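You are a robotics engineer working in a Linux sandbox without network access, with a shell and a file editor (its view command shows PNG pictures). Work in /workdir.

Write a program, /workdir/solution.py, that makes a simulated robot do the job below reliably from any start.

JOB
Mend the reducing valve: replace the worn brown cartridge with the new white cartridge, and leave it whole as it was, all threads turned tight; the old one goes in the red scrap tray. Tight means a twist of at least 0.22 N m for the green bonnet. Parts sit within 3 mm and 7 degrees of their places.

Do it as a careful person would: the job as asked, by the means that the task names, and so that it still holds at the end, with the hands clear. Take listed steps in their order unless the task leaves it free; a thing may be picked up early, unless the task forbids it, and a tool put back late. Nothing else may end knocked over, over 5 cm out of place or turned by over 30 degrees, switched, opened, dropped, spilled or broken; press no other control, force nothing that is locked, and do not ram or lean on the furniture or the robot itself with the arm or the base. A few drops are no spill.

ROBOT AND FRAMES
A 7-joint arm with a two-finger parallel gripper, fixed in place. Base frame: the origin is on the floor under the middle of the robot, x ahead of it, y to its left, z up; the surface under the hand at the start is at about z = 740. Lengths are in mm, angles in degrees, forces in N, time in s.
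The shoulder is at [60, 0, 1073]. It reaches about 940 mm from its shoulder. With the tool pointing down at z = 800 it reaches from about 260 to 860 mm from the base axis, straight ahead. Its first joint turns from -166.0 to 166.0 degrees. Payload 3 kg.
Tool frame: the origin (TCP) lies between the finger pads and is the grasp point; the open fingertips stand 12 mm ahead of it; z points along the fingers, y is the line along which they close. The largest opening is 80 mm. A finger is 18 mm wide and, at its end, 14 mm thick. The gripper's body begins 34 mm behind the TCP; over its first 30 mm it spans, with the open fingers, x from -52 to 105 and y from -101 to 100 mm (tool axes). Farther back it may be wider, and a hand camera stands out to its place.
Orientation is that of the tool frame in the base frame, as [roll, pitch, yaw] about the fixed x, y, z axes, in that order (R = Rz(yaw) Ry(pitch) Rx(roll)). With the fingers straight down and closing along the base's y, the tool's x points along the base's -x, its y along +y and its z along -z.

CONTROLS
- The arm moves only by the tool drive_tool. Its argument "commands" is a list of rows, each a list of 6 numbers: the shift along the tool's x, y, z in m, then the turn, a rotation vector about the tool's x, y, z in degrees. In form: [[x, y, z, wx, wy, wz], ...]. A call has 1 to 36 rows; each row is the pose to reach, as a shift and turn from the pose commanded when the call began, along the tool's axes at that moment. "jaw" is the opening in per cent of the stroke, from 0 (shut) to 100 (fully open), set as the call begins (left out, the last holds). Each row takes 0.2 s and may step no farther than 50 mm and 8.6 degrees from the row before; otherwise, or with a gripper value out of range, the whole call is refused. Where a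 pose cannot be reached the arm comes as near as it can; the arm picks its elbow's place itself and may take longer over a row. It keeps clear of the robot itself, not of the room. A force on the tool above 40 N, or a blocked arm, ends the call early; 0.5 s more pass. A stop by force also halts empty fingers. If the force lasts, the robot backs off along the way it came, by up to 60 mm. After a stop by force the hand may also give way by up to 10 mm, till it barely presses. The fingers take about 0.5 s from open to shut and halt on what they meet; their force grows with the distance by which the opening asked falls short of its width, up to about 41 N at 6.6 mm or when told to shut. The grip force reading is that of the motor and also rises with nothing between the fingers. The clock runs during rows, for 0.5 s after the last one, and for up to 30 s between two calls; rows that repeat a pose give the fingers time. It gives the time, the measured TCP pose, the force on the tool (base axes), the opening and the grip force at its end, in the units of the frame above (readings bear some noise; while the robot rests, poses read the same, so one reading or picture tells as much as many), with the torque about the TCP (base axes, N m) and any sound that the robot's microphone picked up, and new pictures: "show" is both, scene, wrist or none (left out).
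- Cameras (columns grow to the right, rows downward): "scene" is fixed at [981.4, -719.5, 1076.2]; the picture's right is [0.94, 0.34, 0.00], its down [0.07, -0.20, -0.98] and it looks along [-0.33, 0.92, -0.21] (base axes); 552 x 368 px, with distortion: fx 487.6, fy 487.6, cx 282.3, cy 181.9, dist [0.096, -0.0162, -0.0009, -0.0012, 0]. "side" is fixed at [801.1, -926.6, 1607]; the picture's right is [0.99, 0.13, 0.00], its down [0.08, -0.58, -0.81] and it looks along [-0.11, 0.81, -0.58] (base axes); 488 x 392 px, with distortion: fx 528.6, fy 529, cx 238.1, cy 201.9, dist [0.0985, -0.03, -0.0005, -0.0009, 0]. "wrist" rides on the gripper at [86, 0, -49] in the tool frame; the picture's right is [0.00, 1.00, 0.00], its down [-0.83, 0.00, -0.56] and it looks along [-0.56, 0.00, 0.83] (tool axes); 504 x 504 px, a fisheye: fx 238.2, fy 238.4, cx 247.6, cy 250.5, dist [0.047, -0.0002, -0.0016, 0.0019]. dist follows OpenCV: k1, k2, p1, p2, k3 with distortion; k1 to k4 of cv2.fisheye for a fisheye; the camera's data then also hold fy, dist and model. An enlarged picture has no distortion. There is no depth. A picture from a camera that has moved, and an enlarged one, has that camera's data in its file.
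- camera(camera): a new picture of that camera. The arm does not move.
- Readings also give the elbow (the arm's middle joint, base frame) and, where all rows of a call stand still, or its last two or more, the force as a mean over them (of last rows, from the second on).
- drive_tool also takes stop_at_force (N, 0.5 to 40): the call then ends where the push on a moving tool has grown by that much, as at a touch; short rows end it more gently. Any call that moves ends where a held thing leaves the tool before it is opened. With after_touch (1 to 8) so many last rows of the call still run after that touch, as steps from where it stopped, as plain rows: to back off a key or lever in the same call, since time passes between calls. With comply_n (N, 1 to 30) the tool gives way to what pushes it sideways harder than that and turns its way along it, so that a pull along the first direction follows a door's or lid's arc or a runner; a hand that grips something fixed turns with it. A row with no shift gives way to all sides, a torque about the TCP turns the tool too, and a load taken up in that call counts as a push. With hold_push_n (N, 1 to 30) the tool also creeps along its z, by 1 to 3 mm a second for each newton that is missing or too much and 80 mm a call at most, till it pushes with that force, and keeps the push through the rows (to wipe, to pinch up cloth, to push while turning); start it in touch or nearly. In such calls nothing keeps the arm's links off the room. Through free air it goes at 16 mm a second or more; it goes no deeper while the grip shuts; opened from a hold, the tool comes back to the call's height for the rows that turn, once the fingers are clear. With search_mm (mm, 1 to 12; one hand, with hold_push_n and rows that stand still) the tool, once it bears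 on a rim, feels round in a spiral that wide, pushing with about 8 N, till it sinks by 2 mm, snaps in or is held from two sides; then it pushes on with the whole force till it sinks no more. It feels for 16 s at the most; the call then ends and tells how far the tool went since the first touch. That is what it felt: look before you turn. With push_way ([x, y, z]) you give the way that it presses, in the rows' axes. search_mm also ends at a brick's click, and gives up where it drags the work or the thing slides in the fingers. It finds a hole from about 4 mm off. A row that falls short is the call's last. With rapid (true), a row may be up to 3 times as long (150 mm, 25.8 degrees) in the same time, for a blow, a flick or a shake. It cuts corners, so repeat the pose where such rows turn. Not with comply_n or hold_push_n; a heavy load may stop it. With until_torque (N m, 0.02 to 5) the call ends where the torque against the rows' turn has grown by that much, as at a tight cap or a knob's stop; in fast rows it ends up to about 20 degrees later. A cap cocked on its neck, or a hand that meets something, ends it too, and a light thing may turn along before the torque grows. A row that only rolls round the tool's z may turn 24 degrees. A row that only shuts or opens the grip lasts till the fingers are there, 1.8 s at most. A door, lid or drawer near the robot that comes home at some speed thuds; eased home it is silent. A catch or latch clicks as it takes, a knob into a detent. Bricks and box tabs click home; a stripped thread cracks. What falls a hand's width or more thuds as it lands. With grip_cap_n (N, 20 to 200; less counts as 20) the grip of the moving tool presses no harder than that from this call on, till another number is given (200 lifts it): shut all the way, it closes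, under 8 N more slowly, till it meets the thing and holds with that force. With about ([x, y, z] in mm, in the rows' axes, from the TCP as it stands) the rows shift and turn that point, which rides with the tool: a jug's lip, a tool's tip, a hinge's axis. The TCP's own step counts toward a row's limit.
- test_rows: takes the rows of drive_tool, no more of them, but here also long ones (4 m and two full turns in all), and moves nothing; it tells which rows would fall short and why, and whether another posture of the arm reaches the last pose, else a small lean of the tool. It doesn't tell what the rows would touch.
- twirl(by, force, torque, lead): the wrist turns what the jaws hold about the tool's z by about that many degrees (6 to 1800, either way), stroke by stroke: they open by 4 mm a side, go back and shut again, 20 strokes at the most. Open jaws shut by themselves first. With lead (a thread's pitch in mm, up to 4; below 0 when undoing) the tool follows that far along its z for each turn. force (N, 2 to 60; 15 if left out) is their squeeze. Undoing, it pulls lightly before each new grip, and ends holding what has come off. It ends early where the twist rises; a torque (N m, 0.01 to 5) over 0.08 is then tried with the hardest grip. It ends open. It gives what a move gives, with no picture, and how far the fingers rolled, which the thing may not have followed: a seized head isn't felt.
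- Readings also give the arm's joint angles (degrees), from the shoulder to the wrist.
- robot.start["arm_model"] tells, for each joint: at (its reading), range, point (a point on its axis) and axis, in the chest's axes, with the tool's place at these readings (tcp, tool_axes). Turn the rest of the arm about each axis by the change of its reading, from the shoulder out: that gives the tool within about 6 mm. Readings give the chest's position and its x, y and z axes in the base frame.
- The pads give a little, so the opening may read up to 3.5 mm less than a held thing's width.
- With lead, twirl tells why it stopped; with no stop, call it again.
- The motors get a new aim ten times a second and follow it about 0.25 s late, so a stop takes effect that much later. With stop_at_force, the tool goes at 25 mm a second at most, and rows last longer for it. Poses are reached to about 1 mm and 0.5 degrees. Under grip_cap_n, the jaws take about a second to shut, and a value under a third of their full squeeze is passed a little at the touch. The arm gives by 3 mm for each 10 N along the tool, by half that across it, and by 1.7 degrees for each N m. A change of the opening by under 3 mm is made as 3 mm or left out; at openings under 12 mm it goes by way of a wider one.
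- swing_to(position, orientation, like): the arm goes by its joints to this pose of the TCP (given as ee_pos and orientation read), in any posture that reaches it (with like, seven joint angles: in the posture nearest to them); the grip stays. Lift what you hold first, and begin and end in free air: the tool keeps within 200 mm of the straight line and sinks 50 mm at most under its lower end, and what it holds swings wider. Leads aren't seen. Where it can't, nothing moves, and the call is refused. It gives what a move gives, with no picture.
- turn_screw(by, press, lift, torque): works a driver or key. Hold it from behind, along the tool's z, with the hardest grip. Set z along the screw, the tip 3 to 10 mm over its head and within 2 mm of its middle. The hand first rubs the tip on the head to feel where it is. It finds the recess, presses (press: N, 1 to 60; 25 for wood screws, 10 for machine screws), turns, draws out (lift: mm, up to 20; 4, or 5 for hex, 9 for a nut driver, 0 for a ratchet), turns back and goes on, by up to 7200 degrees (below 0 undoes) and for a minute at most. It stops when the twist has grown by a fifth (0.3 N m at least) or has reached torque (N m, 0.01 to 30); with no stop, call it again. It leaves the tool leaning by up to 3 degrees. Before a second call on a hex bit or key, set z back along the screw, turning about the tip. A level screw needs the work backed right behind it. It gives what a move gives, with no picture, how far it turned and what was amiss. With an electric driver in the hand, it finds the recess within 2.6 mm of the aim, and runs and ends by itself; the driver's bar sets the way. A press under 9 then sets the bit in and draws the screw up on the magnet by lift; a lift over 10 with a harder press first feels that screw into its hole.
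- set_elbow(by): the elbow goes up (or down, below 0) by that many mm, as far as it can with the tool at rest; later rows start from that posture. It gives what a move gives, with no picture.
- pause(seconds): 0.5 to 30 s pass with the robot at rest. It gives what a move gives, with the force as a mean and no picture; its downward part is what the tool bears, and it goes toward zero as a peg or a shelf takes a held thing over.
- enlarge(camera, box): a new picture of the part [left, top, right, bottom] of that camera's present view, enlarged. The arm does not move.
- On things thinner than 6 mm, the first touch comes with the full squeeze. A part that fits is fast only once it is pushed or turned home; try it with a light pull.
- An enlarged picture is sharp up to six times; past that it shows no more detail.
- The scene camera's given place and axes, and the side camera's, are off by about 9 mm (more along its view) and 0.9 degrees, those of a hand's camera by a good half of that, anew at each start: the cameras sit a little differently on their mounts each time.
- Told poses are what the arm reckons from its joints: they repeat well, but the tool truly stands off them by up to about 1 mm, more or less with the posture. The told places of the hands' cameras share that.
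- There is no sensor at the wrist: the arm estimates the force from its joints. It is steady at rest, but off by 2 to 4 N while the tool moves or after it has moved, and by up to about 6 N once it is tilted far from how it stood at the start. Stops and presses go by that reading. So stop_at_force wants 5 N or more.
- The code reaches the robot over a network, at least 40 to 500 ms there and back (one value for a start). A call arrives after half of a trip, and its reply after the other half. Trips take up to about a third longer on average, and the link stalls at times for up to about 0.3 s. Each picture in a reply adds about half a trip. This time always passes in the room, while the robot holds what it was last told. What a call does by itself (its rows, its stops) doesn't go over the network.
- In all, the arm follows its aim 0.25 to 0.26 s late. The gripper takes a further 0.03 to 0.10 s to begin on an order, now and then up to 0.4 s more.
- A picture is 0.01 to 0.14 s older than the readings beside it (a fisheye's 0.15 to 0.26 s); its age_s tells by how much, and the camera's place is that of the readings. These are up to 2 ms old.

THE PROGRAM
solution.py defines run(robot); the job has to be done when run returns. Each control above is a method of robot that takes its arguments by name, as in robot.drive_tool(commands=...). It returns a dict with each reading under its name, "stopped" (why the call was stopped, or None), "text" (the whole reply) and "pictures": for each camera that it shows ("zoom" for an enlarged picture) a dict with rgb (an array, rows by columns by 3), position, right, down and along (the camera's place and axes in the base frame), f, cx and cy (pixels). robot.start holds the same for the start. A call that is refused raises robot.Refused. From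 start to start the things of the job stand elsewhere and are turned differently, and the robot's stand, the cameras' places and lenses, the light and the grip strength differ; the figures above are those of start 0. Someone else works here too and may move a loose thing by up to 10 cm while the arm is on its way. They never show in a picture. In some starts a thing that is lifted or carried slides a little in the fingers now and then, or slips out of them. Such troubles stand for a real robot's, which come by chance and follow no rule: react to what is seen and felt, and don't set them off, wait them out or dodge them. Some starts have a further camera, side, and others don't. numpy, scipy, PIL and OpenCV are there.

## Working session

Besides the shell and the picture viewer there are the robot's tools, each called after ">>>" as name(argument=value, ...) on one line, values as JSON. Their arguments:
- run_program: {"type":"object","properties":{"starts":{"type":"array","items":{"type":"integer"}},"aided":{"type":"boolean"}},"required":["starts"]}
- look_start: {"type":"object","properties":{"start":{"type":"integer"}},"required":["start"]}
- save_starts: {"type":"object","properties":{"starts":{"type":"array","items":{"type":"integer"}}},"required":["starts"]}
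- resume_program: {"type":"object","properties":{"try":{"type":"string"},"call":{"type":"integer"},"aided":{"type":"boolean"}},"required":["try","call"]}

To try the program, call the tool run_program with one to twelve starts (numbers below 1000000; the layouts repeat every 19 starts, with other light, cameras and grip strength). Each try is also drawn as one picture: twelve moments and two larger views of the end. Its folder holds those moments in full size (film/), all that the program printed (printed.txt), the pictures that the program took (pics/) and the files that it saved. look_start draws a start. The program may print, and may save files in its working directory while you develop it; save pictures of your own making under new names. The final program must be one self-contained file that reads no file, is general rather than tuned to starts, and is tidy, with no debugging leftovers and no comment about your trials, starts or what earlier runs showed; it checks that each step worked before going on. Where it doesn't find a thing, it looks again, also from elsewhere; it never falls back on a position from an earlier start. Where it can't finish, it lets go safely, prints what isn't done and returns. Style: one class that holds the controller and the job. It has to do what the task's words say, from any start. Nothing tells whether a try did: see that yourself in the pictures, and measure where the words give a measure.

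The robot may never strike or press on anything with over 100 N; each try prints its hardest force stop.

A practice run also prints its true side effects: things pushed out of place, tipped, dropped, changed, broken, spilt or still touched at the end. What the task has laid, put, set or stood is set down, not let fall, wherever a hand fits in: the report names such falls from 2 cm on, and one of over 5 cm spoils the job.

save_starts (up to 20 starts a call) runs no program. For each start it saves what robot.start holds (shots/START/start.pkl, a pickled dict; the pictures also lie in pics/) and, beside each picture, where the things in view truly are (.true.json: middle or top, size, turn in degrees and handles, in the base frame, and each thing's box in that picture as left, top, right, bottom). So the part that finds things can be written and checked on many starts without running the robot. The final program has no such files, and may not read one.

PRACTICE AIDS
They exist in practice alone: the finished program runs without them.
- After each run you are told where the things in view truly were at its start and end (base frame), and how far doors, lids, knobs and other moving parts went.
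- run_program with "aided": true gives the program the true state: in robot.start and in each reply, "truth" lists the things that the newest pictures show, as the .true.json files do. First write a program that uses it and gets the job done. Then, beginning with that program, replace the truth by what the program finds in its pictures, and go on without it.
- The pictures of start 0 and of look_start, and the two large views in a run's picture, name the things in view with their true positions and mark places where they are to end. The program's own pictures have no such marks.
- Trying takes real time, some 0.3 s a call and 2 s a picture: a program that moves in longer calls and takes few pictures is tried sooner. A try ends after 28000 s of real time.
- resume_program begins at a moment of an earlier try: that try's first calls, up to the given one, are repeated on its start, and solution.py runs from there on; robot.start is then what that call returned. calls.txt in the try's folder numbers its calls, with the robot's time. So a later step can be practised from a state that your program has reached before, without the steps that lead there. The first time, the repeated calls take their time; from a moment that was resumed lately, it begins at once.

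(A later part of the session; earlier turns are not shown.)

```bash
cd /workdir; sed -n 1,460p src.py
```

```text
"""Replace the cartridge of a reducing valve, guided by the hand camera and by touch.

Lengths are in mm and angles in degrees. All parts are round: a profile is the half section
of one, as (radius, height over its foot).
"""
from types import SimpleNamespace as Record

import cv2
import numpy as np
from scipy.spatial.transform import Rotation

BODY = [(0, 54), (15.4, 54), (15.4, 76.4), (17, 78), (22.4, 78), (24.1, 76.3), (24.1, 66), (27.8, 66),
        (27.8, 53), (0, 53)]
CARTRIDGE = [(0, 0), (13.5, 0), (15, 1.7), (15, 24), (22.5, 24), (22.5, 26.5), (14.5, 27), (14.5, 30.8),
             (13.3, 32), (7, 32), (7, 50.6), (5.5, 52), (0, 52)]
# seat: height of the foot over the board when fitted; entry: height over the seat from which it is
# guided; waist: height over its foot at which it is best gripped (on the bonnet, its solid cap and not the
# seam under that, in which a pad can catch); fit: how it holds.
PARTS = {
    'worn': dict(label='worn cartridge', colour='brown', seat=54, entry=18, waist=48, fit='push',
                 profile=CARTRIDGE),
    'new': dict(label='new cartridge', colour='light', seat=54, entry=18, waist=48, fit='push',
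                profile=CARTRIDGE),
    'slip': dict(label='slip ring', colour='blue', seat=81, entry=7, waist=5, fit='loose',
                 profile=[(15, 1), (16, 0), (22.4, 0), (22.4, 10), (16, 10), (15, 9)]),
    'spring': dict(label='spring', colour='light', seat=86, entry=5, waist=29, fit='loose',
                   profile=[(8.5, 0), *((12.2, height) for height in np.linspace(0, 35.1, 10)), (8.5, 35.1)]),
    'cup': dict(label='spring cup', colour='brass', seat=116, entry=2.5, waist=5, fit='loose',
                profile=[(0, 6), (12.7, 6), (12.7, 0), (16.4, 0), (16.4, 9.6), (14.9, 11.2), (7, 11.2), (7, 19.2),
                         (6, 20.2), (0, 20.2)]),
    'bonnet': dict(label='bonnet', colour='green', seat=66, entry=19, waist=74, fit='thread',
                   profile=[(0, 26), (24.5, 26), (24.5, 0), (29.1, 0), (29.1, 26.5), (27, 28.4), (22, 28.4), (22, 77),
                            (21.3, 78), (12, 78), (12, 85.5), (10.4, 87), (6, 87), (6, 96.7), (4.7, 98), (0, 98)]),
    'scale': dict(label='scale ring', colour='yellow', seat=144, entry=11, waist=4, fit='loose',
                  profile=[(12.5, 1.1), (13.6, 0), (23.5, 0), (23.5, 9), (13.6, 9), (12.5, 7.9)]),
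    'knob': dict(label='setting knob', colour='red', seat=154, entry=6, waist=12, fit='snap',
                 profile=[(0, 10), (6, 10), (6, 0), (17, 0), (17, 18), (15, 20), (0, 20)]),
}
ABOVE_CARTRIDGE = ['slip', 'spring', 'cup', 'bonnet', 'scale', 'knob']
EITHER_WAY_UP = ('slip', 'spring', 'scale')
WOBBLY = ('spring', 'cup')  # these have play on the valve
FLANGE = 27.0               # height of the cartridge's flange over its foot
PITCH, THREAD = 2.0, 8.0    # the bonnet's thread: advance per turn, and length
TWIST, FIRM = 0.3, 0.5      # N m: the mean of several readings, or a single one, that is safely over 0.22
# The valve's plate, pipes, clamps and gauge as posts (along, across, radius, top).
FITTINGS = ([(u, v, 14, 10) for u in range(-110, 111, 20) for v in range(-50, 51, 20)]
            + [(u, 0, 19, 60) for u in range(-60, 61, 15)] + [(u, 0, 11, 52) for u in (-112, -80, 80, 112)]
            + [(u, v, 12, 60) for u in (-95, 95) for v in (-14, 0, 14)] + [(u, -50, 13, 60) for u in (-9, 0, 9)])
# colour: (hue, hue tolerance, least saturation)
HUES = {'red': (2, 14, .55), 'brown': (20, 12, .3), 'brass': (38, 14, .45), 'yellow': (48, 14, .55),
        'green': (140, 22, .33), 'teal': (180, 18, .17), 'blue': (220, 18, .45)}
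# Points on the hand's hull in tool axes: its body, the box on its back, the camera, the wrist and its handle.
HAND = ([(side * x, y, z) for x, z in ((7, -35), (21, -35), (27, -70), (32, -112)) for side in (-1, 1)
         for y in range(-102, 103, 17)]
        + [(x, y, z) for x, z in ((-37, -44), (-52, -44), (-52, -88), (45, -78), (64, -68), (80, -56), (95, -48),
                                  (105, -60), (113, -73)) for y in (-15, 0, 15)]
        + [(r * np.cos(a), r * np.sin(a), z) for r, z in ((48, -115), (54, -180), (58, -260))
           for a in np.radians(range(0, 360, 30))]
        + [(x, y, z) for x in (-45, 45) for y in (-92, -65, -40) for z in (-115, -160)])
KNUCKLE = [(0, 0, -58)] + [(r * np.cos(a), r * np.sin(a), z) for r, z in ((40, -48), (70, -15))
                           for a in np.radians(range(0, 360, 30))]   # round the last joint but one
LEAFLET = 420.0             # its width
LOOKOUTS = ((530, (45, 20, -5)), (680, (0, 22, 44)), (450, (65, 35, 5, -25)))   # distance and azimuths
LEANS = (0, 15, -20, 28, -35, -50)
OFF_CENTRE = [(aside, sweep) for aside in (0, -6, 6) for sweep in (0, -17, 17) if aside or sweep]
BOARD_TOP = 749.0           # nominal; corrected by touch
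SHOULDER = np.array([60.0, 0.0, 1073.0])
REACH = 780.0               # from the shoulder's axis, with the fingers straight down
FINGERTIP = 12.0
PLAY = 18.0                 # by which the fingers open beyond a part
SLIDE = 16.0                # by which a part can slide down in the fingers and still be held
BERTH = 125.0               # within which a tall part can keep the hand from a low one
SURE = 0.46                 # share of a part's edges that has to show for it to count as found
CELL = 2.5                  # of the maps of the board
UP = np.array([0.0, 0.0, 1.0])


class ValveRepair:
    """Controller and job. After a RuntimeError the next step starts from the state it left; a LookupError ends all."""

    def __init__(self, robot):
        self.robot, self.snapped = robot, False
        self.note(robot.start)
        self.pos, self.rot = self.tcp.copy(), self.tcp_rot.copy()
        self.yaw, self.lean = self.heading(-self.rot[:, 0]), 0.0
        self.opening = robot.start['finger_gap']
        self.lens = robot.start['pictures']['wrist']
        self.eye = (self.lens['position'] - self.pos) @ self.rot
        self.sight = self.rot.T @ self.picture_axes(self.lens)
        self.mount = np.zeros(6)
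        self.floor = BOARD_TOP
        self.parts = {name: self.new_part(name) for name in PARTS}
        self.stack = [self.parts[name] for name in ['worn'] + ABOVE_CARTRIDGE]
        self.held = self.hold = self.crowded = None
        self.shaken, self.bumped, self.spring_offset = False, False, np.zeros(2)
        self.valve = self.tray = self.grey = self.table = self.room = self.first_views = self.spare_place = None
        self.fittings, self.leaflet = np.zeros((0, 4)), np.zeros((0, 4))
        self.grid = np.stack(np.meshgrid(np.arange(100, 1100, CELL), np.arange(-500, 900, CELL), indexing='ij'), -1)

    @staticmethod
    def new_part(name):
        """A part's data and state: its pose if known, else a hint of its place; the grasps that failed on it."""
        part = Record(name=name, **PARTS[name], foot=None, axis=UP, hint=None, missed=[])
        part.profile = np.array(part.profile, float)
        part.profiles, part.coiled = [part.profile], name == 'spring'
        part.radius, part.height = part.profile.max(0)
        part.size = max(2 * part.radius, part.height)
        sides = list(zip(part.profile, np.roll(part.profile, -1, 0)))
        radii = [max(radius for (radius, a), (_, b) in sides if min(a, b) <= height < max(a, b))
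                 for height in range(int(part.height))]
        part.width = 2 * radii[part.waist] - 1
        part.skin = np.array([[(radius * np.cos(a), radius * np.sin(a), height + 0.5)
                               for a in np.radians(range(0, 360, 6))] for height, radius in enumerate(radii)])
        return part

    # ---- geometry

    @staticmethod
    def axes(heading, slope=0.0):
        return Rotation.from_euler('ZY', [heading, slope], degrees=True).as_matrix()

    @classmethod
    def tool_axes(cls, yaw, lean=0.0):
        """Fingers down, closing across the heading yaw, and leaning toward that heading."""
        return cls.axes(yaw, -lean) * [-1, 1, -1]

    @staticmethod
    def heading(vector):
        return float(np.degrees(np.arctan2(vector[1], vector[0])))

    @staticmethod
    def slope(axis):
        return float(np.degrees(np.arctan2(np.hypot(*axis[:2]), axis[2])))

    @staticmethod
    def nearest_turn(angle, reference):
        return reference + (angle - reference + 180) % 360 - 180

    @staticmethod
    def apart(place, other):
        return np.linalg.norm(place[..., :2] - other[..., :2], axis=-1)

    def frame(self, axis):
        return self.axes(self.heading(axis), self.slope(axis))

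    def azimuth(self, place):
        return self.heading(place[:2] - SHOULDER[:2])

    def point(self, place, height=0.0):
        return np.array([place[0], place[1], self.floor + height])

    @staticmethod
    def underside(part, axis):
        """Height of the part's lowest point over its foot."""
        return (part.profile @ [-np.hypot(*axis[:2]), axis[2]]).min()

    def placed(self):
        """The loose parts whose poses are known."""
        return [part for part in self.parts.values() if part.foot is not None]

    def stack_top(self):
        return max([BODY[3][1]] + [part.seat + part.height for part in self.stack])

    def skin(self, part, foot, axis, spacing=1):
        """Points on the outside of the part in that pose."""
        return foot + part.skin[::spacing, ::spacing].reshape(-1, 3) @ self.frame(axis).T

    def held_pose(self, pos, rot):
        """Foot and axis of the held part with the tool in that pose."""
        return pos + rot @ self.hold.foot, rot @ self.hold.axis

    def carry_pose(self, ground, yaw, lean=None):
        """Place of the TCP, yaw and lean at which the held part rests on that point; upright if no lean is given."""
        lean = self.hold.lean if lean is None else lean
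        foot, axis = self.held_pose(np.zeros(3), self.tool_axes(yaw, lean))
        middle = foot + axis * self.held.height / 2
        return ground - [*middle[:2], foot[2] + self.underside(self.held, axis)], yaw, lean

    # ---- room for the hand

    def obstacles(self, skip=None):
        """All known things as upright posts (x, y, radius, top)."""
        posts = [self.leaflet]
        if self.valve is not None:
            rings = np.vstack([BODY] + [part.profile + [0, part.seat] for part in self.stack])
            posts += [np.c_[np.tile(self.valve, (len(rings), 1)), rings], self.fittings + [*self.valve, 0, 0]]
        if self.tray is not None and (skip is None or self.apart(skip.foot, self.tray) > 65):
            posts.append([[*self.tray, 85, 30]])
        for part in self.parts.values():
            if part.foot is not None and part is not skip:
                for radius, height in part.profile[part.profile[:, 0] > 0]:
                    x, y, z = part.foot + height * part.axis
                    posts.append([[x, y, radius, z - self.floor + radius * np.hypot(*part.axis[:2])]])
            elif part.hint is not None and part is not skip:
                posts.append([[*part.hint[:2], part.size / 2, part.hint[2] - self.floor + part.size / 2]])
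        return np.vstack(posts) + [0, 0, 0, self.floor]

    @staticmethod
    def knuckle(pos, way):
        """Place of the arm's last joint but one, with the fingers pointing that way."""
        wrist = pos - 210 * way
        inward = np.cross(way, np.cross(SHOULDER - wrist, way))
        return wrist + 88 * inward / np.linalg.norm(inward)

    def clearance(self, pos, yaw, lean, opening, posts, loaded=False):
        """Least gap between the posts and the hand, with its load, in that pose or above it."""
        fingers = [(x, side * (opening / 2 + out), z) for x in (-9, 9) for side in (-1, 1)
                   for out, z in ((0, 12), (14, 12), (24, -12))]
        rot = self.tool_axes(yaw, lean)
        points = np.vstack([self.knuckle(pos, rot[:, 2]) + KNUCKLE, pos + np.array(HAND + fingers) @ rot.T])
        over_board = 4 * (points[:-len(fingers), 2].min() - self.floor)
        if loaded:
            points = np.vstack([points, self.skin(self.held, *self.held_pose(pos, rot), 5)])
        posts = posts[self.apart(posts, pos) < posts[:, 2] + 175 + 3 * abs(lean)]
        beside = self.apart(points[:, None], posts) - posts[:, 2]
        return np.maximum(beside, points[:, 2:] - posts[:, 3]).min(initial=over_board)

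    def reachable(self, pos, yaw, lean):
        """Whether the wrist stays within the arm's length, there and a little above, and off its joints' ends."""
        way, turn = self.tool_axes(yaw, lean)[:, 2], yaw - self.azimuth(pos)
        wrists = pos - 210 * way - SHOULDER + [[0, 0, 0], [0, 0, 70]]
        length = np.hypot(np.linalg.norm(np.cross(wrists, way), axis=1) - 88, wrists @ way).max()
        bent_back = lean * np.cos(np.radians(turn)) > (self.apart(pos, SHOULDER) - 160) / 12
        return length < 700 and -95 <= turn <= (185 if lean > -40 else 160) and not bent_back

    def approaches(self, part):
        """(cost, waist, yaw, lean) of the ways to come at a part; cheap ones leave it easy to stand up."""
        azimuth, slope = self.azimuth(part.foot), self.slope(part.axis)
        in_line = self.heading(part.axis) + np.arange(-360, 271, 90) if slope > 2 else []
        waists = {part.waist, *range(part.waist % 9, int(part.height), 9 if slope > 30 else 100)}
        for yaw in [*(azimuth + np.arange(-90, 181, 15)), *in_line]:
            along, across, up = part.axis @ self.axes(yaw)
            forward = self.heading([up, along])
            for lean in {*LEANS, round(np.clip(-forward, min(LEANS), max(LEANS)))}:
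                tilt = self.nearest_turn(lean + forward, 0)
                cost = (10 * abs(across) + 5 * (abs(tilt) > 4) + max(0, -50 - tilt, tilt - 28) / 10
                        if abs(across) < 0.1 else 20 + 20 * abs(across) * np.hypot(along, up))
                cost += abs(lean) / 60 + abs(yaw - azimuth - 45) / 100
                cost += sum(6 for missed in part.missed if np.hypot(*(missed - [yaw, lean])) < 25)
                yield from ((cost + min(4, abs(waist - part.waist) / 3), waist, yaw, lean) for waist in waists)

    def pinch(self, skin, pos, yaw, lean):
        """How fingers that come down to that pose meet the skin: (TCP centred on it, width, least opening, depth)."""
        rot = self.tool_axes(yaw, lean)
        x, y, z = ((skin - pos) @ rot).T
        met = (np.abs(x) < 9.5) & (z < FINGERTIP + 0.5)
        if not met.any() or z[met].min() > FINGERTIP - 4.5 or z[np.abs(x) < 24].min() < -32:
            return None
        low, high = y[met].min(), y[met].max()
        passed = np.any([(np.abs(x - way[0]) < 10.5) & (z - way[2] < FINGERTIP + 1.5)
                         for way in np.outer(np.arange(0, 60, 10), rot[2])], axis=0)
        depths = [FINGERTIP - z[met & (np.abs(x) < 7) & (np.abs(y - side) < 0.5)].min(initial=FINGERTIP)
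                  for side in (low, high)]
        middle = (low + high) / 2
        return pos + middle * rot[:, 1], high - low - 1, 2 * np.abs(y[passed] - middle).max() + 7, np.mean(depths)

    def best_grasp(self, part, posts, aside=0.0, sweep=0.0):
        """The grasp with the most room and the best hold; its offset is that of the TCP from the part's foot.

        It may be off the part's middle: aside along the pads, or by a sweep that one finger takes the part along.
        """
        skin, best = self.skin(part, part.foot, part.axis), Record(rating=-np.inf, room=-np.inf)
        rest = part.foot[2] + self.underside(part, part.axis)
        posts = posts[posts[:, 3] > rest + 3]
        for cost, waist, yaw, lean in sorted(self.approaches(part)):
            rot, cost = self.tool_axes(yaw, lean), cost + abs(aside) / 3 + abs(sweep) / 4
            pos = part.foot + waist * part.axis + aside * self.axes(yaw)[:, 0]
            pos[2] = max(pos[2], rest + 1.5 - FINGERTIP * rot[2, 2] + 9 * abs(rot[2, 0]))
            for lift in range(0, 40, 3) if 12 - cost > best.rating and self.reachable(pos, yaw, lean) else ():
                pinch = self.pinch(skin, pos + lift * UP, yaw, lean)
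                if pinch and pinch[2] + 2 * abs(sweep) < 80 and 12 - cost - lift / 3 > best.rating:
                    place, width, opening, depth = pinch
                    place, opening = place + sweep * rot[:, 1], opening + 2 * abs(sweep)
                    room = min(self.clearance(place, yaw, lean, opening, posts), 12)
                    square = abs(part.axis @ rot[:, 1]) < 0.1
                    proper = square and abs(width - part.width) < 2.5 and aside == sweep == 0
                    rating = room - cost - lift / 3 - 3 * max(0, 7 - depth) - 2 * (not proper) - (room < 2) * 30
                    if rating > best.rating:
                        best = Record(rating=rating, room=room, offset=place - part.foot, yaw=yaw, lean=lean,
                                      width=width, square=square, proper=proper and waist == part.waist and lift < 4,
                                      sweep=sweep, opening=min(80, opening + 2 * np.clip(room - 5, 0, 6)))
        return best

    # ---- motion

    def note(self, reply):
        self.reading = reply
        self.snapped |= 'heard: snap' in reply.get('text', '')
        self.tcp = np.array(reply['ee_pos'], float)
        self.tcp_rot = Rotation.from_euler('xyz', reply['orientation'], degrees=True).as_matrix()

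    def adopt(self, share):
        """Take that share of the measured pose for the commanded one, so that later rows make up for the error."""
        self.pos = self.pos + share * (self.tcp - self.pos)
        error = Rotation.from_matrix(self.rot.T @ self.tcp_rot).as_rotvec()
        self.rot = self.rot @ Rotation.from_rotvec(share * error).as_matrix()

    def drive(self, poses, **options):
        """Run through poses (place, yaw, lean); tell whether the last one was reached without a stop."""
        for first in range(0, len(poses), 36):
            chunk = poses[first:first + 36]
            rows = [[*((pos - self.pos) @ self.rot / 1000),
                     *Rotation.from_matrix(self.rot.T @ self.tool_axes(yaw, lean)).as_rotvec(degrees=True)]
                    for pos, yaw, lean in chunk]
            self.note(self.robot.drive_tool(commands=[[float(x) for x in row] for row in rows], **options))
            stop = self.reading['stopped'] or ('out of reach' if 'out of reach' in self.reading['text'] else '')
            along = [np.linalg.norm(pos - self.tcp) + 50 * np.linalg.norm(self.tool_axes(yaw, lean) - self.tcp_rot)
                     for pos, yaw, lean in chunk]
            pos, self.yaw, self.lean = chunk[int(np.argmin(along)) if stop else -1]
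            self.pos, self.rot = np.array(pos, float), self.tool_axes(self.yaw, self.lean)
            if stop and ("row's line" not in stop or 'until_torque' in options):
                self.yaw = self.nearest_turn(self.heading(self.tcp_rot[:, 1]) - 90, self.yaw)
                self.lean = self.heading((self.tcp_rot[:, 2] @ self.axes(self.yaw))[::-2] * [-1, 1])
                self.rot = self.tool_axes(self.yaw, self.lean)
            if "row's line" in stop:
                self.pos[2] = self.tcp[2]
            elif stop:
                self.adopt(1)
            if self.held and not max(1, self.opening - 4.5) < self.reading['finger_gap'] < self.opening + 4.5:
                label = self.held.label
                self.let_go()
                raise RuntimeError(f'the {label} slipped')
            if stop:
                return False
        return True

    @staticmethod
    def leg(start, end, step):
        """Poses (x, y, z, yaw, lean) along a straight line, starting and ending gently."""
        way = end - start
        length, turn = np.linalg.norm(way[:3]), np.hypot(*way[3:])
        rolling = length < 1e-6 and start[4] == end[4] == 0
        count = int(np.ceil(max(length / step, turn / (21 if rolling else 7.5))))
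        speeds = np.r_[0.35, 0.7, np.ones(count - 2), 0.7, 0.35] if count > 2 else np.ones(count)
        return list(start + np.outer(np.cumsum(speeds) / max(speeds.sum(), 1), way))

    def follow(self, corners, step=36.0, **options):
        """Go through poses (x, y, z, yaw, lean) in free air and come to rest."""
        poses = [np.array([*self.pos, self.yaw, self.lean])]
        for corner in corners:
            poses += self.leg(poses[-1], np.array(corner, float), step)
        if not self.drive([(p[:3], p[3], p[4]) for p in poses + poses[-1:]], **options):
            self.bumped = True
            raise RuntimeError('the arm was stopped on its way')

    def go(self, pos, yaw=None, lean=None, **options):
        self.follow([[*pos, self.yaw if yaw is None else yaw, self.lean if lean is None else lean]], **options)

    def free_height(self, poses, height):
        """The least height, from that one up, at which the hand is well clear in these poses (x, y, yaw, lean)."""
        posts = self.obstacles()
        for x, y, *turn in poses:
            if self.held:
                height = max(height, self.carry_pose(self.point((x, y), 20), *turn)[0][2])
            while self.clearance(np.array([x, y, height]), *turn, self.opening, posts, self.held is not None) < 15:
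                height += 5
        return height

    def within_reach(self, place):
        return place - self.axes(self.azimuth(place))[:, 0] * max(0, self.apart(place, SHOULDER) - REACH + 20)

    def travel(self, pos, yaw, lean=0.0, opening=None):
        """Go up, across above everything, and down, by feel where a moved part may stand; empty jaws may change."""
        self.opening = self.opening if opening is None or self.held else opening
        corners = np.array([[*self.pos[:2], self.yaw, self.lean]] + 3 * [[*pos[:2], yaw, lean]])
        slow_turn = 8 + self.apart(pos, self.pos) / 4
        if abs(yaw - self.yaw) > (8 if lean or self.lean else slow_turn):  # the rest of it is a quick, upright roll
            corners[1:3, :2], corners[1:3, 3] = self.within_reach(pos)[:2], 0
            corners[1, 2] = np.clip(yaw, self.yaw - slow_turn, self.yaw + slow_turn)
        way = [pose for start, end in zip(corners, corners[1:])
               for pose in np.linspace(start, end, int(np.abs(end - start).max() / 12) + 2)]
        anywhere = np.array([[*pos[:2], 400, self.floor + self.parts['bonnet'].size + 10]])
        safe = pos[2] - self.clearance(pos, yaw, lean, self.opening, anywhere, self.held is not None)
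        height = min(self.pos[2], max(self.floor + 250, pos[2]))
        height = self.free_height(way, max(height, safe) if self.apart(pos, self.pos) > 30 else height)
        corners = np.insert(corners, 2, [max(height, self.pos[2])] + 3 * [height], axis=1)
        self.follow([*corners, [*pos[:2], max(pos[2], min(height, safe)), yaw, lean]],
                    **({} if self.held else {'jaw': self.opening / 0.8}))
        if self.pos[2] > pos[2] + 0.5 and self.lower(pos[2], force=15, slow=3):
            self.bumped = True
            raise RuntimeError('something is in the way of the hand')

    def hover(self, pos, yaw, lean=0.0, opening=None):
        """Travel to a point, or as near over it as there is room."""
        self.opening = self.opening if opening is None or self.held else opening
        self.travel(np.array([*pos[:2], self.free_height([(*pos[:2], yaw, lean)], pos[2])]), yaw, lean)

    def lower(self, height, force=7.0, slow=12.0, step=1.5):
        """Go straight to that height, slowly over the last stretch; tell whether something stopped the hand."""
        near = min(self.pos[2], height + slow)
        heights = [*np.linspace(self.pos[2], near, int(np.ceil((self.pos[2] - near) / 20)) + 1)[1:],
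                   *np.linspace(near, height, int(np.ceil(abs(near - height) / step)) + 1)[1:], height]
        return not self.drive([(np.array([*self.pos[:2], z]), self.yaw, self.lean) for z in heights],
                              stop_at_force=force)

    def rise(self, by, step=20.0):
        self.go(self.pos + max(by, 0) * UP, step=step)

    def line_up(self, pos, yaw, lean):
        """Go to a pose nearby and take out the arm's own error."""
        self.go(pos, yaw, lean, step=12)
        if np.linalg.norm(pos - self.tcp) + 40 * np.linalg.norm(self.rot - self.tcp_rot) > 0.8:
            self.adopt(0.7)
            self.go(pos, yaw, lean)

    def jaws(self, opening):
        """Move the fingers, anew if a stop by force halts them; tell whether they got through."""
        self.held, self.opening = None, opening
        return any(self.drive([(self.pos, self.yaw, self.lean)], jaw=opening / 0.8) for _ in range(3))

    def grip(self, part, width):
        """Shut the fingers; tell whether they hold a thing of that width, or anything if it is not known."""
        shut = self.jaws(0)
        self.opening = self.reading['finger_gap']
        self.held = part if shut and (abs(self.opening - width) < 3 if width else self.opening > 1.3) else None
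        return self.held is not None

    def release(self):
        self.jaws(min(self.opening + PLAY, 80))

    def let_go(self):
        """Set down right here whatever is still in the fingers, and count the part as lost."""
        part, self.held = self.held, None
        part.foot, part.hint = None, self.point(self.pos, part.height / 2)
        if self.apart(self.pos, self.valve) < 30:
            part.hint = self.point(self.valve, part.seat + part.height / 2)
        if self.reading['finger_gap'] > 3:
            self.lower(self.floor + FINGERTIP, slow=400, step=2.5)
        self.release()
        self.rise(part.hint[2] + part.size / 2 + 30 - self.pos[2], step=8)

    # ---- pictures

    @staticmethod
    def picture_axes(picture):
        return Rotation.from_matrix(np.array([picture['right'], picture['down'], picture['along']]).T).as_matrix()

    def view(self, picture, scale=0.63):
        """A picture with its camera's data; scale is the pixels per mm on what it looks at."""
        axes = self.picture_axes(picture)
        eye, rot = np.array(picture['position'], float), axes @ self.sight.T
        return Record(rgb=np.ascontiguousarray(picture['rgb']), eye=eye, axes=axes, pos=eye - rot @ self.eye,
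                      rot=rot, gap=self.reading['finger_gap'], centre=np.array([picture['cx'], picture['cy']]),
                      focal=np.array([picture['f'], picture.get('fy', picture['f'])]), dist=picture.get('dist'),
                      scale=scale)

    def camera(self, view, mount=None):
        """The camera's true place and axes, given the error of its mount."""
        mount = self.mount if mount is None else mount
        return view.eye + view.axes @ mount[:3], view.axes @ Rotation.from_rotvec(mount[3:], degrees=True).as_matrix()

    def project(self, view, points, mount=None):
        eye, axes = self.camera(view, mount)
        rays = (points - eye) @ axes
        if view.dist is None:
            return view.centre + view.focal * rays[..., :2] / rays[..., 2:]
        off_axis = np.linalg.norm(rays[..., :2], axis=-1, keepdims=True) + 1e-9
        angle = np.arctan2(off_axis, rays[..., 2:])
        angle = angle * np.polyval([*view.dist[::-1], 1], angle ** 2)
        return view.centre + view.focal * rays[..., :2] * angle / off_axis
```

```bash
cd /workdir; sed -n 460,900p src.py
```

```text
        return view.centre + view.focal * rays[..., :2] * angle / off_axis

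    def in_sight(self, view, points):
        """Which points lie in the picture and are not hidden by the hand."""
        eye = self.eye + self.sight @ self.mount[:3]
        rays = (points - view.pos) @ view.rot - eye
        pixels, size = self.project(view, points), np.array(view.rgb.shape[1::-1])
        seen = (pixels > 3).all(-1) & (pixels < size - 4).all(-1) & (-rays[..., 0] < 4 * rays[..., 2])
        if view.dist is not None:
            seen &= np.linalg.norm(pixels - view.centre, axis=-1) < 0.5 * size[0]
        for x in (10, 0, -10):
            share = (x - eye[0]) / np.minimum(rays[..., 0], -1e-6)
            y, z = np.abs(eye[1] + share * rays[..., 1]), eye[2] + share * rays[..., 2]
            seen &= (share > 1) | (z > FINGERTIP + 1) | (y < view.gap / 2 - 1) | (y > view.gap / 2 + 16 + (12 - z) / 2)
        return seen

    @staticmethod
    def sample(image, pixels):
        flat = pixels.reshape(-1, pixels.shape[-2], 2).astype(np.float32)
        values = cv2.remap(image, flat[..., 0], flat[..., 1], cv2.INTER_LINEAR, borderMode=cv2.BORDER_REPLICATE)
        return values.reshape(pixels.shape[:-1] + image.shape[2:])

    def snapshot(self):
        return self.view(self.robot.camera(camera='wrist')['pictures']['wrist'])

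    def zoom(self, centre, size):
        """An enlarged picture of the region of that size round a point."""
        whole = self.view(self.lens)
        whole.eye, whole.axes = self.tcp + self.tcp_rot @ self.eye, self.tcp_rot @ self.sight
        limit, distance = np.array(whole.rgb.shape[1::-1]), np.linalg.norm(centre - whole.eye)
        half = int(np.clip(whole.focal[0] * size / 2 / distance, 42, 0.3 * limit.min()))
        x, y = np.clip(self.project(whole, centre), half, limit - half).astype(int).tolist()
        picture = self.robot.enlarge(camera='wrist', box=[x - half, y - half, x + half, y + half])['pictures']['zoom']
        return self.prepare(self.view(picture, picture['f'] / distance))

    def prepare(self, view, colour=None):
        """A copy of the view with the run of its edges and of fine stripes; with a colour, only near that colour."""
        def blur(image, width):
            return cv2.GaussianBlur(image, (0, 0), width * view.scale)

        def doubled_angles(image):
            down, right = np.gradient(image * view.scale, axis=(0, 1))
            return np.dstack([(right ** 2 - down ** 2).sum(2), 2 * (right * down).sum(2)])

        def levelled(field, noise):
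            return np.float32(field / (np.linalg.norm(field, axis=2, keepdims=True) + noise) * near)

        lab, near = cv2.GaussianBlur(np.float32(cv2.cvtColor(view.rgb, cv2.COLOR_RGB2LAB)), (0, 0), 1.0), 1.0
        if colour:
            off = cv2.distanceTransform(np.uint8(self.colour(view, colour) < 0.5), cv2.DIST_L2, 3) / view.scale
            near = np.clip((12 if colour == 'light' else 6) - off, 0, 3)[..., None] / 3
        return Record(**{**vars(view), 'lab': lab, 'edges': levelled(doubled_angles(blur(lab, 0.9)), 12),
                         'stripes': levelled(blur(doubled_angles(lab[..., :1]), 0.7), 60)})

    def colour(self, view, name):
        """Mask of the pixels of that colour; light and dark are judged against the surroundings."""
        smooth = cv2.GaussianBlur(view.rgb, (0, 0), 0.7)
        hue, saturation, value = cv2.split(cv2.cvtColor((smooth / self.grey).astype(np.float32), cv2.COLOR_RGB2HSV))
        if name in HUES:
            middle, tolerance, least = HUES[name]
            mask = (np.abs(self.nearest_turn(hue, middle) - middle) < tolerance) & (saturation > least) & (value > .25)
        elif name in ('light', 'dark'):
            contrast = smooth.max(2) / (cv2.medianBlur(smooth.max(2), min(2 * int(40 * view.scale) + 1, 255)) + 1.0)
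            mask = (contrast > 1.3) & (saturation < .25) if name == 'light' else contrast < .75
        else:
            mask = (saturation < .25) & (value > 1.45) if name == 'white' else (saturation < .14) & (value > .35)
        return mask.astype(np.float32)

    # ---- fitting round parts to pictures

    def outline(self, view, shape, foot, axes, spacing=1.5):
        """Points and tangents, in the part's own axes, of the edges that the camera sees."""
        eye = (self.camera(view)[0] - foot) @ axes
        bearing, distance = np.arctan2(eye[1], eye[0]), np.hypot(*eye[:2])
        section = np.zeros((800, 160), np.uint8)
        points, tangents = [], []
        for profile in shape.profiles:
            cv2.fillPoly(section, [np.round(4 * (profile + [0, 10])).astype(np.int32)], 1)
            for (radius, low), (next_radius, high) in zip(profile, np.roll(profile, -1, 0)):
                if radius > 0:
                    a = np.linspace(0, 2 * np.pi, int(6 * radius / spacing) + 6, endpoint=False)
                    points.append(np.c_[radius * np.cos(a), radius * np.sin(a), low + 0 * a])
                    tangents.append(np.c_[-np.sin(a), np.cos(a), 0 * a])
                if 0 < radius == next_radius < distance and not shape.coiled:
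                    z = np.arange(low + 1, high, spacing)
                    for a in bearing + np.arccos(radius / distance) * np.array([-1, 1]):
                        points.append([radius * np.cos(a), radius * np.sin(a), 0] + np.outer(z, UP))
                        tangents.append(np.tile(UP, (len(z), 1)))
        section[:, :2] = section[:, 2:3]
        section = cv2.erode(section, np.ones((3, 3), np.uint8))
        points, tangents = np.vstack(points), np.vstack(tangents)
        toward = (eye - points) / np.linalg.norm(eye - points, axis=1, keepdims=True)
        ray = points[:, None] + toward[:, None] * np.r_[0.8:16:0.8, 16:110:2][:, None]
        rows = np.clip(np.round(4 * (ray[..., 2] + 10)), 0, 799).astype(int)
        columns = np.clip(np.round(4 * np.hypot(ray[..., 0], ray[..., 1])), 0, 159).astype(int)
        seen = ~section[rows, columns].any(1) & self.in_sight(view, foot + points @ axes.T)
        return points[seen], tangents[seen]

    def edge_pixels(self, view, points, tangents, mount=None):
        """Where edges lie in the picture, and their normals there."""
        pixels = self.project(view, points, mount)
        along = self.project(view, points + 0.1 * tangents, mount) - pixels
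        return pixels, along[:, ::-1] * [1, -1] / (np.linalg.norm(along, axis=1, keepdims=True) + 1e-9)

    def scan(self, view, shape, foot, axes, shifts):
        """(score, shift) of the shift that lays the part's edges best on those of the picture."""
        points, tangents = self.outline(view, shape, foot, axes, spacing=4)
        if len(points) < 15:
            return 0.0, np.zeros(3)
        points = foot + points @ axes.T
        _, normals = self.edge_pixels(view, points, tangents @ axes.T)
        doubled = np.c_[normals[:, 0] ** 2 - normals[:, 1] ** 2, 2 * normals[:, 0] * normals[:, 1]]
        field = view.stripes if shape.coiled else view.edges
        agreement = (self.sample(field, self.project(view, points + shifts[:, None])) * doubled).sum(2)
        scores = (np.maximum(agreement, 0) ** 3).mean(1)
        return float(scores.max()), shifts[scores.argmax()]

    def match(self, view, pixels, normals, spread):
        """For each edge point, the offset along its normal to the likeliest edge, and a weight."""
        offsets = np.arange(-int(3 * spread) - 3, int(3 * spread) + 3.1, 0.5)
        across = pixels[:, None] + normals[:, None] * offsets[:, None]
        line = sum(self.sample(view.lab, across + side * normals[:, None, ::-1] * [1, -1]) for side in (-1.5, 0, 1.5))
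        slope, offsets = np.linalg.norm(line[:, 4:] - line[:, :-4], axis=2) / 6, offsets[3:-3]
        before, here, after = slope[:, :-2], slope[:, 1:-1], slope[:, 2:]
        weight = (here >= before) * (here > after) * here ** 2 / (here ** 2 + 9) * np.exp(-(offsets / spread) ** 2 / 2)
        finer = np.clip(0.5 * (before - after) / np.minimum(before - 2 * here + after, -1e-6), -0.5, 0.5)
        best = np.arange(len(pixels)), weight.argmax(1)
        return (offsets + 0.5 * finer)[best], weight[best]

    def climb(self, views, shape, pose, start, sigma):
        """The fit for coils, whose lines run the right way all over the part but at no fixed places."""
        def score(values):
            return np.mean([self.scan(view, shape, *pose(values)[:2], np.zeros((1, 3)))[0] for view in views])

        values = np.array(start, float)
        for share in (0.4, 0.3, 0.2, 0.15, 0.1, 0.05):
            for step in share * np.diag(sigma):
                values = max((values, values + step, values - step), key=score)
        return values, float(score(values))

    def fit(self, views, shape, pose, start, sigma, prior=None, widths=(1.0, 0.7, 0.5, 0.35, 0.3)):
        """Refine the values that pose() turns into (foot, axes, mount); gives them and the share of edges met."""
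        if shape.coiled:
            return self.climb(views, shape, pose, start, sigma)
        values, stiffness = np.array(start, float), 1 / np.array(sigma, float) ** 2
        prior = values.copy() if prior is None else prior
        for width in widths:
            normal, pull, scores = np.diag(stiffness), (prior - values) * stiffness, np.zeros(len(views))
            foot, axes, mount = pose(values)
            varied = [pose(values + change) for change in 0.01 * np.eye(len(values))]
            for index, view in enumerate(views):
                points, tangents = self.outline(view, shape, foot, axes)
                if len(points) < 30:
                    continue
                pixels, normals = self.edge_pixels(view, foot + points @ axes.T, tangents @ axes.T, mount)
                offsets, weights = self.match(view, pixels, normals, width * view.scale)
                slopes = np.array([((self.project(view, f + points @ a.T, m) - pixels) * normals).sum(1)
                                   for f, a, m in varied]) / 0.01
                weighted = slopes * weights / (2 * width * view.scale) ** 2
                normal, pull = normal + weighted @ slopes.T, pull + weighted @ offsets
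                scores[index] = weights.mean()
            values = values + np.linalg.solve(normal, pull)
        return values, float(scores.mean())

    @staticmethod
    def lattice(*spans):
        """All sums of the multiples -count..count of each (step, count)."""
        shifts = np.zeros((1, 3))
        for step, count in spans:
            shifts = (shifts[:, None] + np.outer(np.arange(-count, count + 1), step)).reshape(-1, 3)
        return shifts

    def sight_in(self, views, shape, foot, axes, reach, step=1.5):
        """(score, foot) from a scan of each view; the lines of sight through the best matches are crossed."""
        level = self.lattice(((step, 0, 0), int(reach / step)), ((0, step, 0), int(reach / step)))
        middle = foot + axes[:, 2] * np.vstack(shape.profiles)[:, 1].mean()
        normal, pull, scores = np.diag([1e-9, 1e-9, 1e-5]), np.zeros(3), []
        for view in views:
            score, shift = self.scan(view, shape, foot, axes, level)
            ray = middle + shift - self.camera(view)[0]
            across = (np.eye(3) - np.outer(ray, ray) / (ray @ ray)) * score ** 3
            normal, pull, scores = normal + across, pull + across @ shift, scores + [score]
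        return np.mean(scores), foot + np.linalg.solve(normal, pull)

    def locate(self, views, shape, foot, axis=UP, reach=14):
        """(foot, score) of a thing with that axis near that foot; its height is fitted too, given several views."""
        axes = self.frame(axis)
        return self.fit(views, shape, lambda values: (values, axes, None),
                        self.sight_in(views, shape, foot, axes, reach)[1], [3, 3, 3 if len(views) > 1 else 0.01])

    def refine(self, views, part, foot, axis, reach):
        """(score, foot, axis) of the part's pose that fits the views best, near the one given."""
        axes, half = self.frame(axis), part.height / 2

        def pose(values):
            turned = axes @ Rotation.from_rotvec([*values[3:], 0], degrees=True).as_matrix()
            return values[:3] - half * turned[:, 2], turned, None

        middle = self.sight_in(views, part, foot, axes, reach)[1] + half * axis
        values, score = self.fit(views, part, pose, [*middle, 0, 0], [5, 5, 5, 10, 10],
                                 widths=(2, 1.5, 1, 1, 0.7, 0.5, 0.35, 0.3))
        foot, axes, _ = pose(values)
        if part.name in EITHER_WAY_UP and axes[2, 2] < 0:
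            return score, foot + part.height * axes[:, 2], -axes[:, 2]
        return score, foot, axes[:, 2]

    def is_possible(self, part, foot, axis):
        """Whether the part, in that pose, is over the open table and sunk neither into that nor into other parts."""
        points = self.skin(part, foot, axis, 4)
        solids = [(body, self.point(self.valve), UP) for body in (BODY, [(0, 10), (27, 10), (27, 56), (0, 56)])]
        solids += [(other.profile, self.point(self.valve, other.seat), UP) for other in self.stack]
        solids += [(other.profile, other.foot, other.axis) for other in self.placed() if other is not part]
        for profile, base, way in solids:
            section = zip(np.linalg.norm(np.cross(points - base, way), axis=1), (points - base) @ way)
            if any(cv2.pointPolygonTest(np.float32(profile), point, True) > 3 for point in section):
                return False
        return points[:, 2].min() > self.floor - 14 and self.read_chart(self.table, points[None, :, :2]).mean() > 0.3

    def any_pose(self, views, part, middle):
        """(score, foot, axis) of the part near that point, however it lies."""
        views, half = [self.prepare(view, part.colour) for view in views], part.height / 2
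        best = (0.0, middle, UP)

        def consider(centre, axis, reach):
            pose = self.refine(views, part, centre - half * axis, axis, reach)
            return pose if pose[0] > best[0] and self.is_possible(part, *pose[1:]) else best

        for axis in (UP,) if part.name in EITHER_WAY_UP else (UP, -UP):
            best = consider(middle, axis, 24)
        if best[0] < 0.55:
            rough = []
            for slope in range(15, 91 if part.name in EITHER_WAY_UP else 166, 15):
                for heading in np.linspace(0, 360, int(28 * np.sin(np.radians(slope))), endpoint=False):
                    axes = self.axes(heading, slope)
                    score, foot = self.sight_in(views, part, middle - half * axes[:, 2], axes, 24, step=2.4)
                    rough.append((score, foot + half * axes[:, 2], axes[:, 2]))
            for _, centre, axis in sorted(rough, key=lambda pose: -pose[0])[:8]:
                best = consider(centre, axis, 9)
            for heading in range(0, 720, 90):
                _, foot, axis = best
                best = consider(foot + half * axis, self.frame(axis) @ self.axes(heading, 4)[:, 2], 5)
        return best

    def look_at_hold(self, pushed):
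        """Measure how far the part has slid along its axis in the fingers; only a push can have moved it up."""
        part, (foot, axis) = self.held, self.held_pose(self.tcp, self.tcp_rot)
        view = self.zoom(foot + axis * part.height / 2, 1.25 * max(2 * part.radius, 0.8 * part.height) + 12)
        (foot, axis), axes = self.held_pose(view.pos, view.rot), self.frame(axis)
        _, shift = self.scan(view, part, foot, axes, np.outer(np.arange(-SLIDE, 9, 0.5), axis))
        (slide,), score = self.fit([view], part, lambda values: (foot + values[0] * axis, axes, None),
                                   [shift @ axis], [3], np.zeros(1))
        if score > 0.25 and (slide < 0 or pushed):
            self.hold.foot = self.hold.foot + slide * self.hold.axis

    # ---- the layout

    def overview(self, distance, azimuths):
        """Whole pictures from high over the board."""
        views = []
        self.rise((1120 if self.valve is None else self.floor + 220) - self.pos[2], step=36)
        for azimuth in azimuths:
            self.travel(self.axes(azimuth) @ [distance, 0, 1120] + SHOULDER * [1, 1, 0], azimuth, opening=0)
            views.append(self.snapshot())
        return views

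    def look_round(self, centre, size, height):
        """Enlarged pictures of a point from three sides, with the TCP that far over it."""
        views, azimuth = [], self.azimuth(centre)
        for turn in (-70, 50, 170) if self.yaw < azimuth + 50 else (170, 50, -70):
            self.hover(self.within_reach(centre + height * UP), azimuth + turn, opening=80)
            views.append(self.zoom(centre, size))
        return views

    def chart(self, views, colour, height, blur=0.0):
        """Map over the grid of the share of views in which the point at that height has that colour."""
        points = np.dstack([self.grid, np.full(self.grid.shape[:2], self.floor + height)])
        seen = [self.in_sight(view, points) for view in views]
        votes = sum(self.sample(self.colour(view, colour), self.project(view, points)) * mask
                    for view, mask in zip(views, seen))
        share = (votes / np.maximum(sum(seen), 1)).astype(np.float32)
        return cv2.GaussianBlur(share, (0, 0), blur / CELL) if blur else share

    def peak(self, chart):
        best = np.unravel_index(chart.argmax(), chart.shape)
        return self.grid[best].copy(), chart[best]

    def read_chart(self, chart, places):
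        return self.sample(chart.astype(np.float32), ((places - self.grid[0, 0]) / CELL)[..., ::-1])

    def spot_valve(self, views):
        """Rough place of the whole valve: the red knob over the green bonnet."""
        self.grey = np.median(np.vstack([view.rgb[60:300, 100:400].reshape(-1, 3) for view in views]), axis=0)
        place, strength = self.peak(self.chart(views, 'red', 168, 8) * self.chart(views, 'green', 95, 12))
        return place if strength > 0.15 else None

    def valve_shape(self):
        """The valve's body and those parts on it that have no play to speak of."""
        fitted = [part.profile + [0, part.seat] for part in self.stack if part.name not in WOBBLY]
        return Record(profiles=[np.array(BODY, float), *fitted], coiled=False)

    def solve_mount(self, views):
        """Find the valve's axis and the error of the camera's mount together, from views all round."""
        shape, foot, seen = self.valve_shape(), self.point(self.valve), []
        for view in views:
            depth = (foot + 150 * UP - view.eye) / np.linalg.norm(foot + 150 * UP - view.eye)
            across = np.cross(depth, view.axes[:, 0])
            box = self.lattice((1.6 * view.axes[:, 0], 20), (1.6 * across, 20), (5 * depth, 5))
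            seen.append(self.scan(view, shape, foot, np.eye(3), box)[1])
        design = np.vstack([np.hstack([np.eye(3)[:, :2], -view.axes]) for view in views])
        start = [*np.linalg.lstsq(design, np.ravel(seen), rcond=None)[0], 0, 0, 0]
        values, score = self.fit(views, shape, lambda v: (foot + [v[0], v[1], 0], np.eye(3), v[2:]), start,
                                 [20, 20, 5, 5, 8, .6, .6, .6], np.zeros(8), (2, 1.5, 1, 1, .7, .5, .4, .3, .3))
        if score > 0.4:
            self.valve, self.mount = self.valve + values[:2], values[2:]
        return score > 0.4

    def calibrate(self):
        """Look at the valve from all sides, then touch its knob to learn the true heights."""
        views = []
        for turn, height in ((-60, 215), (15, 255), (90, 215), (165, 240)):
            self.travel(self.point(self.valve, height), self.azimuth(self.valve) + turn, opening=80)
            views.append(self.zoom(self.point(self.valve, 138), 135))
        if not self.solve_mount(views):
            return False
        top = self.stack_top() + FINGERTIP
        self.travel(self.point(self.valve, top + 20), self.azimuth(self.valve) + 45, opening=0)
        touched = self.lower(self.floor + top - 10, slow=20)
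        if touched:
            error = self.tcp[2] - self.floor - top
            self.floor += error
            self.mount[:3] -= error * self.sight[2]
        self.rise(25)
        return touched

    def map_valve(self, views):
        """Find the line of the valve's clamps and pipes, and the gauge's side; follow the valve if it was moved."""
        clamps, brass = self.chart(views, 'green', 50, 6), self.chart(views, 'brass', 45, 6)
        places = self.valve + self.lattice(((4, 0, 0), 30), ((0, 4, 0), 30))[:, None, :2]
        scores = np.array([self.read_chart(clamps, places + line * [[-95], [95]]).min(1)
                           * self.read_chart(brass, places + line * [[-60], [-45], [45], [60]]).mean(1)
                           for line in (self.axes(heading)[:2, 0] for heading in range(0, 180, 2))])
        best = scores.max(0).argmax()
        if scores[:, len(places) // 2].max() > 0.4 * scores.max():
            best = len(places) // 2
        self.valve, turn = places[best, 0], self.axes(2 * scores[:, best].argmax())[:2, :2]
        dial = self.read_chart(self.chart(views, 'light', 38, 6), self.valve + turn[:, 1] * [[-60], [60]])
        self.fittings = np.array(FITTINGS, float)
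        self.fittings[:, :2] = self.fittings[:, :2] @ turn.T * (1 if dial[0] > dial[1] else -1)

    def map_board(self, views):
        """Chart the bare board inside the table's teal rim."""
        rim = cv2.morphologyEx(np.uint8(self.chart(views, 'teal', -9) > 0.6), cv2.MORPH_OPEN, np.ones((3, 3)))
        rim[self.apart(self.grid, self.valve) > 700] = 0
        if rim.sum() < 200:
            return False
        beyond = self.valve + self.axes(self.azimuth(self.valve))[:2, 0] * 450
        rim[self.apart(self.grid, np.minimum(beyond, self.grid[-1, -1])) < 5] = 1
        self.table = cv2.fillConvexPoly(np.zeros_like(rim), cv2.convexHull(cv2.findNonZero(rim)), 1) > 0
        board = self.chart(views, 'grey', 0)
        self.map_leaflet(self.chart(views, 'white', 0) * self.table, board)
        self.room = cv2.distanceTransform(cv2.medianBlur(np.uint8(board * self.table > 0.3), 5), cv2.DIST_L2, 5) * CELL
        return True

    def map_leaflet(self, paper, board):
        """Find the leaflet, which leans back from its foot: a line with paper behind it and bare board before it."""
        def lines(heading):
            back, side = self.axes(heading)[:2, :2].T
            places = self.valve + steps[:, None, None] * back + steps[:, None] * side
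            edge = self.read_chart(paper, places + 5 * back) * self.read_chart(board - paper, places - 5 * back)
            return cv2.blur(edge, (int(LEAFLET / CELL), 3), borderType=cv2.BORDER_CONSTANT)

        steps, self.leaflet = np.arange(-550, 550, CELL), np.zeros((0, 4))
        heading = max(self.azimuth(self.valve) + np.arange(-80, 81), key=lambda heading: lines(heading).max())
        scores, (back, side) = lines(heading), self.axes(heading)[:2, :2].T
        if scores.max() > 0.2:
            row = scores.max(1).argmax()
            front, middles = self.valve + steps[row] * back, steps[scores[row] > 0.985 * scores.max()]
            low, high = middles.min() - LEAFLET / 2, middles.max() + LEAFLET / 2
            self.leaflet = np.array([[*(front + back * (8 + 0.42 * height) + side * along), 10, height + 20]
                                     for height in range(0, 261, 40) for along in np.linspace(low, high, 32)])
            behind, along = (self.grid - front) @ back, (self.grid - front) @ side
            self.table &= (behind < -5) | (along < low - 15) | (along > high + 15)

    def spot_tray(self, views):
        """Find the middle of the tray by its outline, as what lies in it hides some of its red."""
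        red = np.uint8(self.chart(views, 'red', 18, 3) * self.table > 0.5)
        for outline in cv2.findContours(red, cv2.RETR_EXTERNAL, cv2.CHAIN_APPROX_SIMPLE)[0]:
            patch = cv2.moments(cv2.convexHull(outline))
            if patch['m00'] * CELL ** 2 > 11000:
                self.tray = self.grid[0, 0] + CELL * np.array([patch['m01'], patch['m10']]) / patch['m00']
                return True
        return False

    def look_at_tray(self):
        """Follow the tray if it has been moved."""
        for _ in range(3):
            before, yaw = self.tray, self.azimuth(self.tray) + 90
            self.hover(self.point(self.tray + self.axes(yaw)[:2, 0] * 50, 190), yaw)
            if not self.spot_tray([self.snapshot()]):
                self.survey()
            if self.apart(self.tray, before) < 20:
                return

    def explore(self):
        """Find the valve, the tray and the new cartridge, from further places if need be."""
        for lookout in LOOKOUTS:
            views = self.overview(*lookout)
            self.valve = self.spot_valve(views)
            if self.valve is not None and self.calibrate() and self.map_board(views) and self.spot_tray(views):
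                self.map_valve(views)
                self.find(self.parts['new'], views)
                self.first_views, self.spare_place = views, self.parts['new'].foot
                return
        raise LookupError('the valve and the tray were not found')

    def survey(self, lookout=LOOKOUTS[0]):
        """Look over the board again, for things may have been moved."""
        views, before = self.overview(*lookout), self.valve
        self.spot_tray(views)
        self.map_valve(views)
        if self.apart(self.valve, before) > 0:
            self.measure_valve()
        return views

    def measure_valve(self, views=None):
        """Take the valve's axis from views all round; tell whether it was seen."""
        middle = self.point(self.valve, max(self.stack_top() - 40, 70))
        foot, score = self.locate(views or self.look_round(middle, 120, 85), self.valve_shape(), self.point(self.valve))
        seen = score > 0.4 and abs(foot[2] - self.floor) < 2.5
        self.valve = foot[:2] if seen else self.valve
        return seen

    def check_valve(self):
        """Make sure, from where the hand is, that the valve is where it was."""
        shape = self.valve_shape()
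        view = self.zoom(self.point(self.valve, max(np.vstack(shape.profiles)[:, 1].max() - 35, 72)), 100)
        foot, score = self.locate([view], shape, self.point(self.valve))
        if score < 0.25 or self.apart(foot, self.valve) > 2.5:
            before, pose = self.valve, (self.pos, self.yaw, self.lean)
            if not self.measure_valve():
                self.survey()
```

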